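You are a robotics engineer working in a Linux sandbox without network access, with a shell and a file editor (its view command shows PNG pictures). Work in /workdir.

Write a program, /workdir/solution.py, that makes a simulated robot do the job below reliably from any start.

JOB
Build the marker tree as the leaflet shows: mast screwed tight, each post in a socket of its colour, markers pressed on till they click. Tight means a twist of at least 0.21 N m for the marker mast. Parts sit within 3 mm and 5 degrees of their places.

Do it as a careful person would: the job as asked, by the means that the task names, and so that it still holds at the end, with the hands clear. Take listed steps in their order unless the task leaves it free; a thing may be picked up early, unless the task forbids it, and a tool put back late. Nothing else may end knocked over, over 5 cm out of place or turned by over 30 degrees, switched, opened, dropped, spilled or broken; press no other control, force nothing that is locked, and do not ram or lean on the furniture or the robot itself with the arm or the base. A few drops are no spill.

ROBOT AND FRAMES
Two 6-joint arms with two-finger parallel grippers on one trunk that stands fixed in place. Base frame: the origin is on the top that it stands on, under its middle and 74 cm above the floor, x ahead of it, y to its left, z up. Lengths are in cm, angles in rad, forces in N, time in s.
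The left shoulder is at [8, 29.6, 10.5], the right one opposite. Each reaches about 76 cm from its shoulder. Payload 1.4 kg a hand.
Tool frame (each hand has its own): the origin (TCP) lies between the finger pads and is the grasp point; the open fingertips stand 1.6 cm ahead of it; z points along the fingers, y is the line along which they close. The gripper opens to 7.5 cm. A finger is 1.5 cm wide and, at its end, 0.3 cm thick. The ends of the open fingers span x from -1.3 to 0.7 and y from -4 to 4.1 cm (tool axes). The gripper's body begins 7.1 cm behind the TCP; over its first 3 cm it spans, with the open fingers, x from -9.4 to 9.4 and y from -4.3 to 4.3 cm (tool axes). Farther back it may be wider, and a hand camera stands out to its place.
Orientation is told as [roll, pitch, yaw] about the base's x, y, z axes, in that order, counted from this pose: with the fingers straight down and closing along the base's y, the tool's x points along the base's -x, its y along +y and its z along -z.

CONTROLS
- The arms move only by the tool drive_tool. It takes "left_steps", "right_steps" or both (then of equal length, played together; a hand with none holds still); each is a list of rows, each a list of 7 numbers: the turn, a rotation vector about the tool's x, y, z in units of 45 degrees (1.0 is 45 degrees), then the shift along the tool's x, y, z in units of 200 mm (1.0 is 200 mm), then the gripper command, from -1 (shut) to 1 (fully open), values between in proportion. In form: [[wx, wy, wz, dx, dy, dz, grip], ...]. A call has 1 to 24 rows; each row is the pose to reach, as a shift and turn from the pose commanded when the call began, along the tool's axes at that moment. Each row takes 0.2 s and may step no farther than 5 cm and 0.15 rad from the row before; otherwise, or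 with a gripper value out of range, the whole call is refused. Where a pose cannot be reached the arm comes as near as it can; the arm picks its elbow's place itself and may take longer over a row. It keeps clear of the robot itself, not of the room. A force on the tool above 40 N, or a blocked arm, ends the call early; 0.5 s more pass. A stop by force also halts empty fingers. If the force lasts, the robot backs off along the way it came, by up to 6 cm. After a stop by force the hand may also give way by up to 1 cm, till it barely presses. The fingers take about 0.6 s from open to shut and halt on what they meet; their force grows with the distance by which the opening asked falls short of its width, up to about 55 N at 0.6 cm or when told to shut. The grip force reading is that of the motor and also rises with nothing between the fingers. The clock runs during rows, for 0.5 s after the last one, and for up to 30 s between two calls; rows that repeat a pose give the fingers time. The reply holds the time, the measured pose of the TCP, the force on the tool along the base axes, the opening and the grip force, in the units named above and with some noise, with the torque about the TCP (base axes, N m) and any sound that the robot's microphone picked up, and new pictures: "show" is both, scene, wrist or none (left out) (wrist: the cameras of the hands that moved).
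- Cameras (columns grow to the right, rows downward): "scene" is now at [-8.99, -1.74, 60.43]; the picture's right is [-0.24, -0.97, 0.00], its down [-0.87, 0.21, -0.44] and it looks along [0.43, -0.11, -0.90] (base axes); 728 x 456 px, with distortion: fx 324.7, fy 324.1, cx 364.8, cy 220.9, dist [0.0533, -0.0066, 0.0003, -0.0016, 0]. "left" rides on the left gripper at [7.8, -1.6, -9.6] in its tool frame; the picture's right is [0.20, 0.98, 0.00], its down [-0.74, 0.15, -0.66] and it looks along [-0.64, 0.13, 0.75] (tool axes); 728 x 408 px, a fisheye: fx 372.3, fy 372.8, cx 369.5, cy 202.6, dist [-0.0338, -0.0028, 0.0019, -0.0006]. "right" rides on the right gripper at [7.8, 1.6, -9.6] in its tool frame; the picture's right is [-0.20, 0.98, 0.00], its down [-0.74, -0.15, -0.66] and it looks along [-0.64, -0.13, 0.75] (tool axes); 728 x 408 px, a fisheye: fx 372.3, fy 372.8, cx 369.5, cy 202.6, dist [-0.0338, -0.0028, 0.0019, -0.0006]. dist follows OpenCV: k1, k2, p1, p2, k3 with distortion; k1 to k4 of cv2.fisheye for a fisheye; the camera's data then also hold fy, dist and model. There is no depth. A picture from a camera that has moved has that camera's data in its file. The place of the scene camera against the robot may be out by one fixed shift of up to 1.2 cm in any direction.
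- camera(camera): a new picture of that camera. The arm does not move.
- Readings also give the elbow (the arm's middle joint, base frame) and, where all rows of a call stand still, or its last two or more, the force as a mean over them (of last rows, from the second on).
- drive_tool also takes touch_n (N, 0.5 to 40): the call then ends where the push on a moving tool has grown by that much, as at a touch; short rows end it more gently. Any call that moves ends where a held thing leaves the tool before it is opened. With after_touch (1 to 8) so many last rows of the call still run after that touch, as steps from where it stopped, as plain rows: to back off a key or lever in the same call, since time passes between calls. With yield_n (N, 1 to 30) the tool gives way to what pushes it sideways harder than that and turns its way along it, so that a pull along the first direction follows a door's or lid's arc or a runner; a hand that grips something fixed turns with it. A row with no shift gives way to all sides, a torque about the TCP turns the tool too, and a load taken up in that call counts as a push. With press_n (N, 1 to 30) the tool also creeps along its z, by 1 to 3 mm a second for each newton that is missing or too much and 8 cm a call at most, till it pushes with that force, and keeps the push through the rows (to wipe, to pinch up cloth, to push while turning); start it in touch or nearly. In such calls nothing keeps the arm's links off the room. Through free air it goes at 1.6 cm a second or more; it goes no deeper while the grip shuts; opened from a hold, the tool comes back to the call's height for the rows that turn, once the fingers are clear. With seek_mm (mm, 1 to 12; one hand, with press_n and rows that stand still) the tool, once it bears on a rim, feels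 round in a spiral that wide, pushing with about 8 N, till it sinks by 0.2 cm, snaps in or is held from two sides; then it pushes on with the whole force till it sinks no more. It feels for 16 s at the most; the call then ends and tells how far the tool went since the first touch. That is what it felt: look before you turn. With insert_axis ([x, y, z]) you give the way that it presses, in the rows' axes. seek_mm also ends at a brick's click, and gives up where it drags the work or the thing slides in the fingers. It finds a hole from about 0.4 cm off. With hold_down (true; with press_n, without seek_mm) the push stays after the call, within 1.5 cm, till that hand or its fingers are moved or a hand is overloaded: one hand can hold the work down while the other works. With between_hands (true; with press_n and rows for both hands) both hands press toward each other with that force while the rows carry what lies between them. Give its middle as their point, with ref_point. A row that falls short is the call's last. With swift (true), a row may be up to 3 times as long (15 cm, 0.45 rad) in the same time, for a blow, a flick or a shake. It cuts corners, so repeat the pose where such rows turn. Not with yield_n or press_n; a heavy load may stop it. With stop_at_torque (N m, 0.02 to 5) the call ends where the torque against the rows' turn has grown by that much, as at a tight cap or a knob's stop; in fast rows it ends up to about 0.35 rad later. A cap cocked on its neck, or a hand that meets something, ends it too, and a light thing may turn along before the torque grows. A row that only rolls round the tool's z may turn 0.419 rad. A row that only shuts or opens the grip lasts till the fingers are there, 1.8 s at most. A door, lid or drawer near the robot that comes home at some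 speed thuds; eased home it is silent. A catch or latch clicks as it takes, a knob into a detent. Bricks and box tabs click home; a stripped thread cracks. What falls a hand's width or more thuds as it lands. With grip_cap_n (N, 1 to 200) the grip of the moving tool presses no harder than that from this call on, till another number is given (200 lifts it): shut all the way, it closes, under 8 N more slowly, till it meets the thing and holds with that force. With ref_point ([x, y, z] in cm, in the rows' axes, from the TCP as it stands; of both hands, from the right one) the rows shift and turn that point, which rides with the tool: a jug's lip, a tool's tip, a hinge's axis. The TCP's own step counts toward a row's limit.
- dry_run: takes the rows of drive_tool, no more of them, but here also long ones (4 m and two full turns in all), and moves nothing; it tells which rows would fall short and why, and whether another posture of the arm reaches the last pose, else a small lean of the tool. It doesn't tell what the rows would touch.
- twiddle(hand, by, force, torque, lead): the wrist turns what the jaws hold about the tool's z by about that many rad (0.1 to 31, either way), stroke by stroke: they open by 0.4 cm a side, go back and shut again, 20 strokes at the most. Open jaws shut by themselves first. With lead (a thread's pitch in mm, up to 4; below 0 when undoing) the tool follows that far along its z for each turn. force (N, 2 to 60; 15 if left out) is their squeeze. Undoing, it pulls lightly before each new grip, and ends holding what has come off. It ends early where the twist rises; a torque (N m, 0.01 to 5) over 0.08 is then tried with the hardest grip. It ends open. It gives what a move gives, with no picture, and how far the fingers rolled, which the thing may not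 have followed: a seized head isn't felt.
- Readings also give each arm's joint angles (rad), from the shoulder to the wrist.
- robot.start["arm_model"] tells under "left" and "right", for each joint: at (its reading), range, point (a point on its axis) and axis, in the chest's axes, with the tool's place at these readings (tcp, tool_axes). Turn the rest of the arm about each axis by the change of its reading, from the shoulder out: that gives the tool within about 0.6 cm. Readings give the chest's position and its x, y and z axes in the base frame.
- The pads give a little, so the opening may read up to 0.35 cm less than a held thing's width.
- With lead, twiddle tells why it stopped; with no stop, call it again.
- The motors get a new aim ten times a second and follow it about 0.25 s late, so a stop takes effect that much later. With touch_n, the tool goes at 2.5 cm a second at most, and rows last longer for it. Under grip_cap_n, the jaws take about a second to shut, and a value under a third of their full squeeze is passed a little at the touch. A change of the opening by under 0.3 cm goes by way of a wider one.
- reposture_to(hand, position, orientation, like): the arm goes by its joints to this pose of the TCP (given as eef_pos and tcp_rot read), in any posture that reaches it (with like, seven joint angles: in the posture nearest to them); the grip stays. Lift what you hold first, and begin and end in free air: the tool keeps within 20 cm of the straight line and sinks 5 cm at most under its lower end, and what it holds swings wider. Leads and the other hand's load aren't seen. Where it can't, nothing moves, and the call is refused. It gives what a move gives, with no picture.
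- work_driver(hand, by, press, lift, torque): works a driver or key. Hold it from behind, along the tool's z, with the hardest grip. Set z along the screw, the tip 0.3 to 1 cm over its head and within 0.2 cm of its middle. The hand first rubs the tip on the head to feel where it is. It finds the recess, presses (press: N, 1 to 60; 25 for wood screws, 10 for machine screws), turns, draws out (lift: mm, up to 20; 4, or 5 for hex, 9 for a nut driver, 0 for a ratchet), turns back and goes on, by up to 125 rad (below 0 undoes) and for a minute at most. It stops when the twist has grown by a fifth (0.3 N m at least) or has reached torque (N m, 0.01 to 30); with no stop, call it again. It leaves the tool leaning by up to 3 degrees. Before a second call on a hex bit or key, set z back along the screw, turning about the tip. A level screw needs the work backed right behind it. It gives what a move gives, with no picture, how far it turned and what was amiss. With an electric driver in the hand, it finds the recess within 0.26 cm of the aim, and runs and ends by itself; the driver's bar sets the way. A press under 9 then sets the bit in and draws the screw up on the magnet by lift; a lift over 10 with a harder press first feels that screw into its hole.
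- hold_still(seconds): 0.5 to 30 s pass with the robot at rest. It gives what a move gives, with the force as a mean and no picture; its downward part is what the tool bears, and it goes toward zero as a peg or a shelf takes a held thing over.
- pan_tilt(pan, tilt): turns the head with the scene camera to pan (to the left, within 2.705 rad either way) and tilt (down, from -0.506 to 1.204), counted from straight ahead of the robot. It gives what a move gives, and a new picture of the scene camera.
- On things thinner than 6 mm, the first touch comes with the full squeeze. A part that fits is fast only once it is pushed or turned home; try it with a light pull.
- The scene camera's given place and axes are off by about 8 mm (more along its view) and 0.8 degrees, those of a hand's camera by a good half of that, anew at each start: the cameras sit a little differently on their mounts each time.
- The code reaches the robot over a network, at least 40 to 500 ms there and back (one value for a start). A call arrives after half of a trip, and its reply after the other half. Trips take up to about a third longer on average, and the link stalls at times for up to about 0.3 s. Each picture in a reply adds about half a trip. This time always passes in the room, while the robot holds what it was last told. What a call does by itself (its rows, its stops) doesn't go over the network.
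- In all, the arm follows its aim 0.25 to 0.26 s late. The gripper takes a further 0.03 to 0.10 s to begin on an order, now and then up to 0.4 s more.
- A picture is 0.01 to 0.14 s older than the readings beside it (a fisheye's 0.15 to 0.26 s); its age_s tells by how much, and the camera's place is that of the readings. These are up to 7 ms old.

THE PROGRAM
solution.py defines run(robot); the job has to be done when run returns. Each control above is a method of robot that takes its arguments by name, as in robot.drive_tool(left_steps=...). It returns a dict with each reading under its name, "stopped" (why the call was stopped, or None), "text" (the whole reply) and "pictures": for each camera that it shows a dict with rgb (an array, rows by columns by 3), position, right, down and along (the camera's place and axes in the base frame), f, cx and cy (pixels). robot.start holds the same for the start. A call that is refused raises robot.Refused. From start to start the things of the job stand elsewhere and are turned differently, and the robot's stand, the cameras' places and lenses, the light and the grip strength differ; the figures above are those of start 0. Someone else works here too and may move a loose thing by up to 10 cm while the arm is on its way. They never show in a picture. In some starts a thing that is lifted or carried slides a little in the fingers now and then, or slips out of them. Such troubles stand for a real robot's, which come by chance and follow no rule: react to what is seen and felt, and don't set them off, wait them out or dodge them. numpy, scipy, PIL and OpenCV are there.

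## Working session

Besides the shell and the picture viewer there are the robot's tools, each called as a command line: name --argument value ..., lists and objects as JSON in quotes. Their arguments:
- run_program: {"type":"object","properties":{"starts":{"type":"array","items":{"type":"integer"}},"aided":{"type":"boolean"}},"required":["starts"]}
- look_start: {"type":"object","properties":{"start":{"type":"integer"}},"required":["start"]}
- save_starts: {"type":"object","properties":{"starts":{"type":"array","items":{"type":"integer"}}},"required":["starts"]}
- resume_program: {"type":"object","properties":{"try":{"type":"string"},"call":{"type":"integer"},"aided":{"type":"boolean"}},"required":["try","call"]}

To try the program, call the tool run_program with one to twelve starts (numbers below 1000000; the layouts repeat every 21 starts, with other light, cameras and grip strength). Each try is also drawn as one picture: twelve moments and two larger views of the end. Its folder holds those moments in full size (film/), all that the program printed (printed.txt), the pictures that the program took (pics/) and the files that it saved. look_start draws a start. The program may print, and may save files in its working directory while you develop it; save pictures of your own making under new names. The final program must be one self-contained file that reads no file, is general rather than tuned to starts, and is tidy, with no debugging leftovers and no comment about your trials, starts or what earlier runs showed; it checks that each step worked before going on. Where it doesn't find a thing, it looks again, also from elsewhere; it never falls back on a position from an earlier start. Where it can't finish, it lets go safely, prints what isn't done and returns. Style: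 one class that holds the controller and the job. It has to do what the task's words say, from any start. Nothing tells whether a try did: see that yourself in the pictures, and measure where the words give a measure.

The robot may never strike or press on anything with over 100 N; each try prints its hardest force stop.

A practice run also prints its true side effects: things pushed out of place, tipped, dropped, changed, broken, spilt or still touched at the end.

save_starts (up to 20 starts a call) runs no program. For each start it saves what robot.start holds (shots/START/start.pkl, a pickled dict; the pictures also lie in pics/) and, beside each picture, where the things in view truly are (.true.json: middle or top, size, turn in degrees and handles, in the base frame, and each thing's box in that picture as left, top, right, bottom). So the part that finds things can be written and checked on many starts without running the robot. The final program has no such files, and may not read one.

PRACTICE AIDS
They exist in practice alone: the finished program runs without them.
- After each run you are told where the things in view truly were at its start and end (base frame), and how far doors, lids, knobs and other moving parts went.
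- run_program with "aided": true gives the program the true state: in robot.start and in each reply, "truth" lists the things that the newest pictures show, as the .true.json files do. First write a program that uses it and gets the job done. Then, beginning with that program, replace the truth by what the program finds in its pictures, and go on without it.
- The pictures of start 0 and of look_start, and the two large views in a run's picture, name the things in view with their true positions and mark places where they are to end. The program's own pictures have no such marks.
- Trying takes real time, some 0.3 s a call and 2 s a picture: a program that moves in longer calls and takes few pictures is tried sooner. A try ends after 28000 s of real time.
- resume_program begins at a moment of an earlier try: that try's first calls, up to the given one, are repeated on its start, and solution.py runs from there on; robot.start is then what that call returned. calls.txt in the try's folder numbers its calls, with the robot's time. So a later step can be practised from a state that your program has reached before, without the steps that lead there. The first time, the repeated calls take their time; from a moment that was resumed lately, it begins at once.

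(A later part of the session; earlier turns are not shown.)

```bash
cd /workdir/dev; awk -F'[][ ]' '$2>=280 && $2<=420' ../runs/036_start86/trace.txt | cut -c1-220 | head -220
```

```text
[280 725s]     slide  miss [ 0.09 -0.19 -0.29] F [ 0.6 -0.4 -0.4] w 4.54 
[280 725s] CHECKPOINT tight call 280
[280 725s] mount rp21
[280 725s]   plan rp21 relay   0.7 right z [ 0.19  0.1  -0.98] x [-0.85 -0.49 -0.21] cpu 0.1
[280 725s]   plan rp21 direct   1.1 right z [ 0.19  0.1  -0.98] x [-0.85 -0.49 -0.21] cpu 0.3
[280 725s]   pick rp21 .
[280 725s]     grasp righ rp21 . [-0.07 -0.27  3.5 ]
[281 727s]       travel righ [ 0.01  0.35  1.56  1.12  1.48 -0.49]
[284 735s]       pic 74 right fing:92 base:62 rack:75 spid:95 mast:88 coll:93 rp21:85 bp22:95 yp23:94 rp24:90 bp25:77 yp26:76 sm29:93 sm31:99
[285 738s]       slide  miss [-0.01 -0.16  0.28] F [ 0.  -0.6  0.5] w 2.83 
[286 741s]       slide {'shake': 0.008} miss [ 0.02 -0.13 -0.07] F [0.7 0.1 1.1] w 2.83 
[287 741s]       pic 75 right fing:91 base:76 rack:68 spid:90 mast:43 coll:99 rp21:86 bp22:88 yp23:91 rp24:86 bp25:55 yp26:56 sm29:88
[288 745s]       slide {'shake': 0.008} miss [-0.01  0.02 -0.04] F [-0.2  0.4  0.4] w 2.83 
[290 748s]     slide  miss [ 0.01  0.04 -0.35] F [-0.3  0.1 -0.6] w 1.16 off [ 4.93  2.16 -0.37] tilt 0.3 sd [0.15 0.07 0.03]
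[291 748s]     pic 76 right rp21:66 fing:91 base:62 rack:70 spid:94 mast:80 coll:94 bp22:93 yp23:91 rp24:86 bp25:65 yp26:62 sm29:91
[291 748s]       held [ 0.47 -0.02  3.44] [-0.21  0.   -0.98] off [ 4.9   2.17 -0.37] tilt 0.2 sd [0.03 0.04 0.03]  E[-0.2 -0.   0. ] t0/0 E[ 0.6 -0.6 -0.1] t0/0
[291 748s]   carry righ
[291 748s]     travel righ [ 0.07  0.2   1.72  1.09  1.57 -0.01]
[294 753s]       RAISE DEV DROP of red post at [ 42.33 -29.47   8.19]
[294 753s] recover
[295 755s] mount rp21
[295 755s]   search (rp21)
[295 755s]     travel righ [-1.2  -0.14  1.64  1.39  1.57 -0.  ]
[297 762s]     pic 77 scene base:66 rack:96 foot:88 foot:93 spid:94 mast:97 bp22:99 yp23:94 rp24:79 bp25:97 yp26:96 lm20:99 sm27:99 sm28:99 sm29:99 sm30:46 sm31:0 sm32:99
[297 762s]     found rp21 [ 48.74 -26.75   0.63] 0.85 tilt 90
[297 762s]   plan rp21 relay   14.3 right z [ 0.1   0.17 -0.98] x [-0.49 -0.85 -0.2 ] cpu 0.5
[297 762s]   plan rp21 direct   inf  cpu 0.5
[297 762s]   plan rp21 relay thorough  13.4 right z [ 0.11  0.19 -0.97] x [-0.49 -0.84 -0.22] cpu 1.4
[297 762s]   plan rp21 direct thorough  inf  cpu 1.5
[297 762s]   plan rp21 relay  0.6 26.4 right z [ 0.43  0.29 -0.85] x [-0.34 -0.82 -0.45] cpu 0.5
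[297 762s]   plan rp21 relay  1.6 36.8 right z [ 0.43 -0.26 -0.87] x [-0.51 -0.86  0.01] cpu 0.6
[297 762s]   plan rp21 relay  2.6 20.6 right z [ 0.29 -0.02 -0.96] x [-0.47 -0.87 -0.13] cpu 0.6
[297 762s]   plan rp21 relay  3.6 14.6 right z [ 0.07  0.11 -0.99] x [-0.5  -0.86 -0.13] cpu 0.6
[297 762s]   plan rp21 relay  4.6 40.9 right z [-0.04 -0.07 -1.  ] x [-0.5  -0.86  0.08] cpu 0.6
[297 762s]   pick rp21 .
[297 762s]     grasp righ rp21 . [-1.21  0.    3.44]
[298 771s]       travel righ [-0.01  0.58  1.32  1.2   1.38 -1.02]
[301 779s]       pic 78 right fing:89 base:69 rack:54 spid:89 mast:67 coll:96 rp21:50 bp22:73 yp23:92 rp24:90 bp25:94 sm29:93 sm31:0 sm32:65
[302 782s]       slide  miss [ 0.03 -0.12  0.35] F [ 1.  -0.3  2. ] w 2.81 
[303 785s]       slide {'shake': 0.008} miss [0.13 0.04 0.15] F [-2.5  0.2  0.4] w 2.81 
[304 785s]       pic 79 right fing:92 base:31 rack:71 spid:85 rp21:53 bp22:63 yp23:91 rp24:84 sm29:93 sm31:0 sm32:84
[305 790s]       slide {'shake': 0.008} miss [-0.03  0.03 -0.07] F [-0.2  0.2 -0.3] w 2.81 
[307 793s]     slide  miss [-0.05  0.02 -0.53] F [ 0.2 -1.2 -0.7] w 1.18 
[308 793s]     pic 80 right rp21:35 fing:90 base:74 rack:69 spid:85 bp22:86 yp23:92 rp24:88 bp25:99 sm29:94 sm32:99
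[308 793s]       held [-3.1  -0.05  1.83] [ 0.98  0.   -0.21]   E[0.  0.4 0.1] t97/89 E[ 0.6 -0.6 -0.1] t0/0
[308 793s]     RAISE the red post can't be made out in the fingers
[308 793s] recover
[309 796s]   slide  miss [-0.02 -0.01 -0.33] F [-4.7  0.3 -3.1] w 1.18 
[309 796s] mount rp21
[309 796s]   carry righ
[309 796s]     -> False cpu 0.0
[309 796s]   put_down righ
[309 796s]     plan rp21 direct   6.0 right z [ 0.49  0.49 -0.72] x [-0.51 -0.51 -0.69] cpu 0.5
[309 796s]     plan rp21 direct   6.1 right z [ 0.35  0.6  -0.72] x [-0.36 -0.62 -0.69] cpu 0.5
[309 796s]     plan rp21 direct   inf  cpu 0.3
[309 796s]     plan rp21 direct   6.0 right z [ 0.35  0.6  -0.72] x [-0.36 -0.62 -0.69] cpu 0.5
[309 796s]     plan rp21 direct   9.0 right z [ 0.    0.69 -0.72] x [-0.   -0.72 -0.69] cpu 0.3
[309 796s]     plan rp21 direct   inf  cpu 0.2
[309 796s]     plan rp21 direct   8.6 right z [-0.18  0.67 -0.72] x [ 0.18 -0.7  -0.69] cpu 0.3
[309 796s]     plan rp21 direct   inf  cpu 0.4
[309 796s]     plan rp21 direct   6.0 right z [ 0.49  0.49 -0.72] x [-0.51 -0.51 -0.69] cpu 0.5
[309 796s]     plan rp21 direct   6.0 right z [ 0.6  -0.35 -0.72] x [-0.62  0.36 -0.69] cpu 0.2
[309 796s]     plan rp21 direct   22.8 right z [ 0.05  0.62 -0.78] x [ 0.35 -0.74 -0.57] cpu 0.3
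[309 796s]     plan rp21 direct   6.0 right z [ 0.49 -0.49 -0.72] x [-0.51  0.51 -0.69] cpu 0.2
[309 796s]     plan rp21 direct   6.0 right z [ 0.6  -0.35 -0.72] x [-0.62  0.36 -0.69] cpu 0.2
[309 796s]     plan rp21 direct   6.1 right z [ 0.6  -0.35 -0.72] x [-0.62  0.36 -0.69] cpu 0.2
[309 796s]     travel righ [ 1.    0.37  1.73  0.89  1.56 -0.03]
[311 810s]     slide {'shake': 0.008} miss [ 0.09 -0.06 -0.05] F [-0.1 -1.9 -0.4] w 1.18 
[312 812s]     slide {'push': 3.5} miss [-0.03 -0.17 -0.06] F [-0.9 -0.6  3.4] w 1.18 
[312 812s]     let_go righ
[314 815s]       slide  miss [ 0.08  0.01 -0.44] F [ 0.5  0.5 -0.8] w 2.78 
[315 815s]     pic 81 right fing:93 foot:91 rp21:51 lm20:90
[315 815s]   plan rp21 relay   5.3 right z [ 0.35  0.59 -0.73] x [-0.36 -0.63 -0.69] cpu 0.3
[315 815s]   plan rp21 direct   6.0 right z [ 0.35  0.59 -0.73] x [-0.36 -0.63 -0.69] cpu 0.5
[315 815s]   pick rp21 .
[315 815s]     grasp righ rp21 . [-1.09  0.    3.84]
[315 815s]       travel righ [ 0.98 -0.19  2.45  0.18  1.52 -0.03]
[317 818s]       pic 82 right fing:90 foot:99 rp21:52 lm20:93
[318 820s]       slide  miss [ 0.   -0.22 -0.05] F [ 0.1 -1.   0.4] w 2.78 
[319 824s]       slide {'shake': 0.008} miss [ 0.02  0.01 -0.09] F [-0.1  0.5 -0.5] w 2.78 
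[320 824s]       pic 83 right fing:91 foot:97 rp21:52 lm20:63
[321 828s]       slide {'shake': 0.008} miss [ 0.02 -0.05 -0.03] F [-0.9 -0.1 -0.1] w 2.78 
[323 831s]     slide  miss [-0.05 -0.06 -0.53] F [-0.3  0.5 -1. ] w 1.16 
[324 831s]     pic 84 right rp21:51 fing:90 foot:88 lm20:96
[324 831s]       held [-1.62 -0.38  3.56] [ 0.62  0.1  -0.78]  MOVED E[0.2 0.7 0.1] t93/82 E[ 0.6 -0.6 -0.1] t0/0
[324 831s]   carry righ
[324 831s]     travel righ [-0.39  0.27  1.89  1.14  0.89  1.29]
[326 840s]     -> True cpu 0.5
[326 840s]   insert righ
[327 840s]     pic 85 right rp21:56 fing:94 base:54 rack:78 foot:87 spid:95 mast:88 coll:92 bp22:88 yp23:88 rp24:82 bp25:94 yp26:84 sm31:0
[327 840s]       held [-2.37 -0.41  3.45] [ 0.74  0.1  -0.67] off [ 0.45 -0.4   2.71] tilt 9.3 sd [0.06 0.05 0.25] MOVED E[-0.   0.1 -0.2] t171/9 E[ 0.6 -0.6 -0.1] t0/0
[327 840s]     line_up righ 1.68
[328 845s]       slide {'shake': 0.008} miss [ 0.01  0.01 -0.08] F [-0.1 -0.1 -0.4] w 1.15 off [-0.01 -0.    1.6 ] tilt 0.3 sd [0.07 0.06 0.26]
[329 845s]       pic 86 right rp21:49 fing:92 base:58 rack:57 foot:94 spid:96 mast:89 coll:95 bp22:93 yp23:97 rp24:83 bp25:85 sm31:0
[329 845s]         held [-2.37 -0.41  3.45] [ 0.74  0.1  -0.67] off [ 0.07 -0.01  1.62] tilt 0.2 sd [0.07 0.05 0.26]  E[ 0.   0.1 -0.3] t173/0 E[ 0.6 -0.6 -0.1] t0/0
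[330 850s]     slide {'shake': 0.006} miss [0.07 0.19 0.55] F [0.2 0.5 1. ] w 1.15 off [-0.13  0.27  1.6 ] tilt 1.4 sd [0.07 0.06 0.26]
[331 854s]     slide {'push': 4, 'shake': 0.012} miss [0.09 0.1  0.19] F [-0.4  0.3  2.8] w 1.15 off [-0.05  0.18  1.53] tilt 0.8 sd [0.08 0.06 0.26]
[332 854s]     pic 87 right fing:93 base:34 rack:96 foot:71 spid:94 mast:93 coll:92 rp21:35 bp22:91 yp23:89 rp24:84 bp25:85 sm31:0
[332 854s]       rim off [-0.08  0.3   1.31] tilt 0.9 sd [0.06 0.06 0.06] E[0.  0.1 0. ] t172/1 E[ 0.6 -0.6 -0.1] t0/0
[333 856s]     slide  miss [ 0.04  0.01 -0.14] F [ 3.5 -3.1 -0.6] w 1.15 off [-0.07  0.34  2.19] tilt 1.1 sd [0.07 0.06 0.06]
[333 856s]     look_from_aside righ
[333 856s]       travel left [0.83 0.65 0.87 1.47 1.17 1.53]
[335 861s]       pic 88 left fing:96 base:70 rack:98 foot:95 spid:97 mast:88 coll:92 rp21:33 bp22:97 yp23:72 rp24:76 bp25:85 yp26:72 lm20:79 sm29:99 sm31:0 sm32:91
[335 861s]       travel left [ 1.32  0.34  1.34  1.46  1.67 -1.08]
[338 870s]       pic 89 left fing:96 base:41 rack:99 foot:82 foot:74 spid:98 mast:92 coll:99 rp21:28 bp22:99 yp23:99 lm20:92 sm27:99 sm28:92 sm29:92 sm31:0
[338 870s]       travel left [ 1.32 -0.32  2.07  0.89  1.9   1.72]
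[341 881s]       pic 90 left fing:94 base:59 rack:89 foot:87 spid:95 mast:69 coll:99 rp21:24 yp23:92 bp25:57 yp26:16 lm20:99 sm29:82 sm31:0 sm32:99
[341 881s]       travel left [ 0.4  -0.14  1.64  1.39  1.57  0.  ]
[342 885s]     line_up righ 1.68
[343 889s]       slide {'shake': 0.008} miss [-0.05  0.11 -0.11] F [-0.6 -0.1  0.2] w 1.15 off [-0.11  0.04  1.57] tilt 0.1 sd [0.07 0.07 0.06]
[344 892s]       slide {'shake': 0.008} miss [ 0.09 -0.09 -0.04] F [ 0.7 -0.4 -0.9] w 1.15 off [0.12 0.   1.64] tilt 0.1 sd [0.07 0.07 0.07]
[345 895s]       slide {'shake': 0.008} miss [-0.01 -0.05 -0.11] F [ 1.5 -1.7 -0.7] w 1.15 off [ 0.02 -0.05  1.57] tilt 0.1 sd [0.07 0.07 0.07]
[346 895s]       pic 91 right rp21:44 fing:91 base:57 rack:83 foot:94 spid:93 mast:93 coll:87 bp22:85 yp23:81 rp24:84 bp25:83 sm31:0
[346 895s]         held [-2.25 -0.46  3.83] [ 0.69  0.1  -0.72] off [-0.12  0.24  1.68] tilt 4.1 sd [0.07 0.07 0.22] MOVED E[-0.1 -0.  -0.1] t173/4 E[ 0.6 -0.6 -0.1] t0/0
[346 895s]       RAISE the red post can't be made out in the fingers
[346 895s] recover
[347 899s]   slide  miss [ 0.01 -0.02 -0.28] F [-0.7  0.5 -1.2] w 1.15 off [-0.14  0.21  3.4 ] tilt 4.2 sd [0.07 0.07 0.22]
[347 899s] mount rp21
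[347 899s]   carry righ
[347 899s]     travel righ [-0.42  0.03  2.21  0.8   0.82  1.7 ]
[348 901s]     -> True cpu 0.1
[348 901s]   insert righ
[349 901s]     pic 92 right rp21:35 fing:92 base:60 rack:94 foot:91 spid:95 mast:94 coll:82 bp22:83 yp23:83 rp24:83 bp25:86 sm29:99 sm31:0
[349 901s]       held [-2.25 -0.46  3.83] [ 0.69  0.1  -0.72] off [ 0.05 -0.05  3.  ] tilt 0.6 sd [0.07 0.07 0.22]  E[-0.  -0.1 -0. ] t174/1 E[ 0.6 -0.5 -0.1] t0/0
[349 901s]     RAISE the red post can't be made out in the fingers
[349 901s] recover
[349 901s] mount rp21
[349 901s]   carry righ
[349 901s]     travel righ [-0.38  0.5   1.61  1.44  0.87  0.94]
[350 905s]     -> True cpu 0.5
[350 905s]   insert righ
[351 905s]     pic 93 right rp21:51 fing:93 base:59 rack:99 foot:80 spid:94 mast:91 coll:92 bp22:88 yp23:90 rp24:88 bp25:99 sm31:0
[351 905s]       held [-2.25 -0.46  3.83] [ 0.69  0.1  -0.72] off [0.23 0.1  3.13] tilt 0.7 sd [0.08 0.07 0.22]  E[-0.   0.  -0.1] t173/1 E[ 0.6 -0.5 -0.1] t0/0
[351 905s]     line_up righ 1.68
[352 909s]       slide {'shake': 0.008} miss [ 0.05 -0.06 -0.07] F [1.  0.1 0.1] w 1.15 off [ 0.09 -0.    1.61] tilt 0.2 sd [0.08 0.07 0.22]
[353 912s]       slide {'shake': 0.008} miss [ 0.05 -0.01  0.01] F [-1.2  0.8 -0.4] w 1.15 off [0.03 0.01 1.69] tilt 0.2 sd [0.08 0.07 0.22]
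[354 912s]       pic 94 right rp21:57 fing:93 base:56 rack:97 foot:80 spid:89 mast:92 coll:91 bp22:87 yp23:86 rp24:82 sm31:0
[354 912s]         held [-2.15 -0.44  4.11] [ 0.65  0.1  -0.75] off [-0.15  0.24  1.54] tilt 2.5 sd [0.2  0.08 0.23] MOVED E[ 0.  -0.1  0. ] t174/3 E[ 0.6 -0.5 -0.1] t0/0
[355 917s]       slide {'shake': 0.008} miss [ 0.01  0.05 -0.01] F [ 0.4  0.4 -1.1] w 1.15 off [-0.04  0.03  1.68] tilt 0.2 sd [0.2  0.08 0.23]
[356 917s]       pic 95 right rp21:59 fing:92 base:57 rack:99 foot:81 spid:95 mast:90 coll:87 bp22:82 yp23:84 rp24:81 bp25:91 sm31:0
[356 917s]         held [-2.11 -0.44  4.13] [ 0.64  0.1  -0.76] off [-0.1   0.08  1.67] tilt 0.8 sd [0.14 0.08 0.2 ]  E[-0.  -0.2  0.1] t173/1 E[ 0.6 -0.5 -0.1] t0/0
[357 920s]       slide {'shake': 0.008} miss [ 0.02  0.01 -0.09] F [ 1.1 -1.3  0. ] w 1.15 off [-0.    0.    1.59] tilt 0.2 sd [0.14 0.08 0.2 ]
[358 920s]       pic 96 right rp21:63 fing:94 base:60 rack:99 foot:81 spid:95 mast:93 coll:95 bp22:82 yp23:82 rp24:81 bp25:99 sm28:99 sm31:0
[358 920s]         held [-2.1  -0.44  4.14] [ 0.64  0.1  -0.76] off [-0.01  0.03  1.59] tilt 0.1 sd [0.11 0.08 0.18]  E[-0.  -0.1  0.1] t173/0 E[ 0.6 -0.5 -0.1] t0/0
[359 925s]     slide {'shake': 0.006} miss [-0.06  0.11  0.22] F [ 0.  -0.1  1. ] w 1.15 off [-0.14  0.03  1.25] tilt 0.4 sd [0.12 0.08 0.18]
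[360 929s]     slide {'push': 4, 'shake': 0.012} miss [-0.04  0.06 -0.11] F [-0.5 -0.1  1.9] w 1.15 off [-0.1  -0.    1.22] tilt 0.4 sd [0.12 0.08 0.18]
[361 929s]     pic 97 right fing:92 base:48 rack:99 foot:79 spid:94 mast:93 coll:92 rp21:57 bp22:88 yp23:89 rp24:81 sm28:99 sm31:0
[361 929s]       rim off [-0.11  0.04  1.3 ] tilt 0.4 sd [0.12 0.09 0.06] E[ 0.  -0.2  0.1] t173/0 E[ 0.6 -0.5 -0.1] t0/0
[362 931s]     slide  miss [ 0.13  0.03 -0.22] F [ 0.2 -0.3 -0.5] w 1.15 off [-0.06  0.15  2.12] tilt 0.6 sd [0.12 0.09 0.06]
[362 931s]     look_from_aside righ
[362 931s]       travel left [ 1.09 -0.01  1.72  1.    1.53  1.73]
[364 935s]       pic 98 left fing:94 base:60 rack:99 foot:90 spid:95 mast:98 coll:92 rp21:37 bp22:97 yp23:91 rp24:94 bp25:68 lm20:99 sm29:92 sm31:0 sm32:99
[364 935s]       travel left [ 1.61  0.52  1.04  1.24  1.73 -0.72]
[367 945s]       pic 99 left fing:91 base:99 rack:97 foot:90 spid:96 mast:91 coll:99 rp21:65 bp22:98 yp23:84 rp24:86 bp25:94 yp26:99 sm27:99 sm28:99 sm30:99
[367 945s]       travel left [ 0.59 -0.47  1.8   1.46  1.1  -1.38]
[369 950s]       pic 100 left fing:75 base:15 rack:98 foot:93 spid:93 mast:79 coll:65 rp21:38 bp22:95 yp23:95 rp24:87 bp25:66 yp26:69 lm20:99 sm28:99 sm29:99 sm30:99 sm31:0 sm32:99
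[369 950s]       travel left [ 0.4  -0.14  1.64  1.39  1.57  0.  ]
[370 956s]     line_up righ 1.68
[371 959s]       slide {'shake': 0.008} miss [-0.01  0.16 -0.08] F [ 1.5 -0.8 -0.5] w 1.15 off [-0.13  0.1   1.6 ] tilt 0.1 sd [0.12 0.09 0.06]
[372 963s]       slide {'shake': 0.008} miss [-0.04 -0.09 -0.04] F [-0.8 -1.2 -0.2] w 1.15 off [ 0.02 -0.09  1.64] tilt 0.1 sd [0.12 0.09 0.06]
[373 966s]       slide {'shake': 0.008} miss [ 0.06 -0.1  -0.09] F [-0.1 -1.9 -0.9] w 1.15 off [ 0.11 -0.03  1.59] tilt 0.1 sd [0.12 0.09 0.06]
[374 969s]       slide {'shake': 0.008} miss [ 0.01 -0.02  0.02] F [-0.6  0.5 -1.4] w 1.15 off [ 0.01 -0.02  1.7 ] tilt 0.2 sd [0.12 0.09 0.06]
[375 969s]       pic 101 right rp21:63 fing:93 base:61 rack:99 foot:80 spid:94 mast:95 coll:81 bp22:81 yp23:85 rp24:83 bp25:99 sm28:99 sm31:0
[375 969s]         held [-2.08 -0.44  4.1 ] [ 0.64  0.1  -0.76] off [0.01 0.03 1.68] tilt 0.2 sd [0.1  0.08 0.06]  E[-0.1 -0.1 -0. ] t172/0 E[ 0.5 -0.5 -0.1] t0/0
[376 974s]     slide {'shake': 0.006} miss [0.   0.07 0.28] F [-0.2  0.1  0.3] w 1.15 off [-0.06  0.05  1.32] tilt 0.1 sd [0.11 0.08 0.06]
[377 978s]     slide {'push': 4, 'shake': 0.012} miss [ 0.01  0.   -0.05] F [-0.5 -0.2  2.8] w 1.15 off [ 0.01 -0.02  1.28] tilt 0.3 sd [0.11 0.08 0.06]
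[378 978s]     pic 102 right fing:91 base:50 rack:99 foot:78 spid:94 mast:93 coll:92 rp21:59 bp22:83 yp23:85 rp24:84 sm28:99 sm31:0
[378 978s]       rim off [-0.04  0.05  1.3 ] tilt 0.2 sd [0.1  0.08 0.06] E[-0.  -0.1  0.1] t172/0 E[ 0.5 -0.5 -0.1] t0/0
[379 980s]     slide  miss [ 0.05 -0.01 -0.19] F [ 1.5 -0.6 -0.5] w 1.15 off [-0.03  0.08  2.15] tilt 0.5 sd [0.1  0.08 0.06]
[379 980s]     line_up righ 1.68
[380 984s]       slide {'shake': 0.008} miss [ 0.07 -0.    0.02] F [ 1.4 -0.5  0.1] w 1.15 off [0.05 0.04 1.7 ] tilt 0.1 sd [0.1  0.08 0.06]
[381 984s]       pic 103 right rp21:71 fing:93 base:53 rack:99 foot:79 spid:93 mast:94 coll:83 bp22:81 yp23:85 rp24:81 bp25:99 sm28:99 sm31:0
[381 984s]         held [-2.43 -0.46  3.83] [ 0.71  0.11 -0.69] off [ 0.47 -0.31  1.67] tilt 5.9 sd [0.05 0.05 0.16] MOVED E[-0.   0.1  0.1] t172/6 E[ 0.5 -0.5 -0.1] t0/0
[382 988s]       slide {'shake': 0.008} miss [-0.02  0.09  0.03] F [-2.7  1.  -0.1] w 1.15 off [-0.08  0.02  1.7 ] tilt 0.3 sd [0.06 0.05 0.16]
[383 988s]       pic 104 right rp21:55 fing:93 base:56 rack:99 foot:80 spid:93 mast:94 coll:95 bp22:92 yp23:88 rp24:88 sm31:0
[383 988s]         held [-2.43 -0.46  3.83] [ 0.71  0.11 -0.69] off [-0.05  0.03  1.72] tilt 0.3 sd [0.06 0.05 0.16]  E[-0.   0.1  0. ] t174/0 E[ 0.5 -0.5 -0.1] t0/0
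[384 993s]     slide {'shake': 0.006} miss [0.01 0.02 0.26] F [0.8 0.2 0.4] w 1.15 off [ 0.01 -0.02  1.29] tilt 0.1 sd [0.06 0.05 0.16]
[385 997s]     slide {'push': 4, 'shake': 0.012} miss [ 0.01 -0.01 -0.08] F [-0.4  0.4  3.6] w 1.15 off [ 0.02 -0.05  1.25] tilt 0.3 sd [0.06 0.05 0.16]
[386 997s]     pic 105 right fing:92 base:52 rack:99 foot:85 spid:95 mast:94 coll:92 rp21:58 bp22:94 yp23:86 rp24:88 sm31:0
[386 997s]       rim off [ 0.05 -0.04  1.3 ] tilt 0.3 sd [0.06 0.06 0.06] E[-0.   0.1  0.1] t174/0 E[ 0.5 -0.5 -0.1] t0/0
[387 999s]     slide  miss [ 0.09 -0.02 -0.08] F [ 1.  -1.6  0.4] w 1.15 off [0.1  0.01 2.25] tilt 0.5 sd [0.06 0.06 0.06]
[387 999s]     look_from_aside righ
[387 999s]       travel left [ 1.35  0.28  1.29  1.01  1.5  -0.6 ]
[389 1004s]       pic 106 left fing:75 base:82 rack:98 foot:89 spid:97 mast:86 coll:99 rp21:35 bp22:96 yp23:99 rp24:98 bp25:73 yp26:79 sm27:99 sm28:99 sm30:99 sm31:0 sm32:99
[389 1004s]       travel left [1.05 0.45 1.15 0.96 1.32 1.66]
[392 1012s]       pic 107 left fing:95 base:70 rack:99 spid:96 mast:99 coll:88 rp21:32 bp22:97 yp23:94 bp25:96 yp26:99 lm20:93 sm27:99 sm28:99 sm29:99 sm31:0 sm32:99
[392 1012s]       travel left [ 1.12 -0.13  2.05  0.61  0.99  1.71]
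[394 1016s]       pic 108 left fing:96 base:53 rack:99 foot:82 foot:89 spid:95 mast:98 coll:99 rp21:26 bp22:93 yp23:55 rp24:66 bp25:59 yp26:69 lm20:99 sm27:99 sm28:99 sm30:99 sm31:0 sm32:99
[394 1016s]       travel left [ 0.4  -0.14  1.64  1.39  1.57  0.  ]
[395 1021s]     line_up righ 1.68
[396 1024s]       slide {'shake': 0.008} miss [ 0.02 -0.04 -0.04] F [ 0.1 -0.3 -0.7] w 1.15 off [ 0.05 -0.01  1.64] tilt 0.1 sd [0.07 0.06 0.06]
[397 1024s]       pic 109 right rp21:62 fing:92 base:60 rack:99 foot:84 spid:94 mast:95 coll:95 bp22:88 yp23:88 rp24:87 sm31:0
[397 1024s]         held [-2.42 -0.46  3.81] [ 0.71  0.11 -0.69] off [0.01 0.02 1.62] tilt 0.2 sd [0.06 0.05 0.06]  E[-0.  0.  0.] t174/0 E[ 0.6 -0.5 -0.1] t0/0
[398 1030s]     slide {'shake': 0.006} miss [0.07 0.05 0.32] F [0.3 1.  0. ] w 1.15 off [-0.01  0.06  1.35] tilt 0.1 sd [0.06 0.06 0.07]
[399 1033s]     slide {'push': 4, 'shake': 0.012} miss [ 0.06  0.02 -0.06] F [-0.2  0.4  2.5] w 1.15 off [-0.01  0.02  1.27] tilt 0.1 sd [0.06 0.06 0.07]
[400 1033s]     pic 110 right fing:92 base:52 rack:99 foot:87 spid:94 mast:96 coll:85 rp21:62 bp22:92 yp23:89 rp24:86 sm31:0
[400 1033s]       rim off [0.01 0.05 1.3 ] tilt 0.1 sd [0.06 0.05 0.06] E[-0.1  0.   0.1] t174/0 E[ 0.6 -0.5 -0.1] t0/0
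[401 1036s]     slide  miss [ 0.04  0.01 -0.22] F [ 0.8  0.2 -1.6] w 1.15 off [-0.01  0.08  2.12] tilt 0.6 sd [0.06 0.06 0.06]
[401 1036s]     RAISE the red post doesn't go onto its seat
[401 1036s] recover
[402 1038s]   slide  miss [-0.01  0.01 -0.3 ] F [-0.3 -0.3 -1.4] w 1.15 off [-0.05  0.07  3.83] tilt 1.0 sd [0.07 0.06 0.06]
[402 1038s] mount rp21
[402 1038s]   carry righ
[402 1038s]     travel righ [-0.41 -0.12  2.38  0.58  0.84  1.95]
[403 1042s]     -> True cpu 0.5
[403 1042s]   insert righ
[404 1042s]     pic 111 right rp21:50 fing:90 base:70 rack:97 foot:87 spid:96 mast:91 coll:72 bp22:85 yp23:87 rp24:80 bp25:88 sm29:99 sm31:0
[404 1042s]       held [-1.77 -0.46  3.93] [ 0.61  0.11 -0.79] off [-0.16  0.6   3.35] tilt 7.5 sd [0.07 0.06 0.18] MOVED E[-0.1 -0.2 -0.4] t174/7 E[ 0.6 -0.5 -0.1] t0/0
[404 1042s]     line_up righ 1.68
[405 1046s]       slide {'shake': 0.008} miss [ 0.13 -0.1   0.01] F [-2.3  0.2 -0.5] w 1.15 off [0.16 0.03 1.69] tilt 0.2 sd [0.07 0.07 0.18]
[406 1050s]       slide {'shake': 0.008} miss [-0.01  0.07  0.02] F [-0.4 -0.3  0.1] w 1.15 off [-0.05  0.04  1.7 ] tilt 0.2 sd [0.08 0.07 0.18]
[407 1050s]       pic 112 right rp21:56 fing:92 base:59 rack:99 foot:85 spid:94 mast:93 coll:89 bp22:84 yp23:83 rp24:82 bp25:81 sm31:0
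[407 1050s]         held [-2.46 -0.45  3.85] [ 0.71  0.1  -0.69] off [ 0.03 -0.5   1.32] tilt 7.8 sd [0.06 0.06 0.21] MOVED E[-0.1  0.   0.1] t171/8 E[ 0.6 -0.5 -0.1] t0/0
[408 1054s]       slide {'shake': 0.008} miss [-0.03  0.18 -0.19] F [ 0.   0.5 -0.7] w 1.15 off [-0.15  0.09  1.48] tilt 0.3 sd [0.06 0.06 0.21]
[409 1057s]       slide {'shake': 0.008} miss [ 0.01 -0.05 -0.02] F [ 1.7 -1.1 -0.7] w 1.15 off [ 0.04 -0.04  1.65] tilt 0.1 sd [0.06 0.07 0.21]
[410 1057s]       pic 113 right rp21:36 fing:89 base:63 rack:99 foot:87 spid:96 mast:94 coll:75 bp22:90 yp23:88 rp24:84 bp25:85 sm29:93 sm31:0
[410 1057s]         held [-2.46 -0.45  3.85] [ 0.71  0.1  -0.69] off [ 0.08 -0.05  1.66] tilt 0.1 sd [0.06 0.06 0.21]  E[-0.  -0.1  0.1] t174/0 E[ 0.5 -0.5 -0.1] t0/0
[410 1057s]       RAISE the red post can't be made out in the fingers
[410 1057s] recover
[411 1061s]   slide  miss [-0.08 -0.   -0.27] F [-0.4  0.6 -0.8] w 1.15 off [-0.01 -0.11  3.39] tilt 0.4 sd [0.07 0.06 0.21]
```

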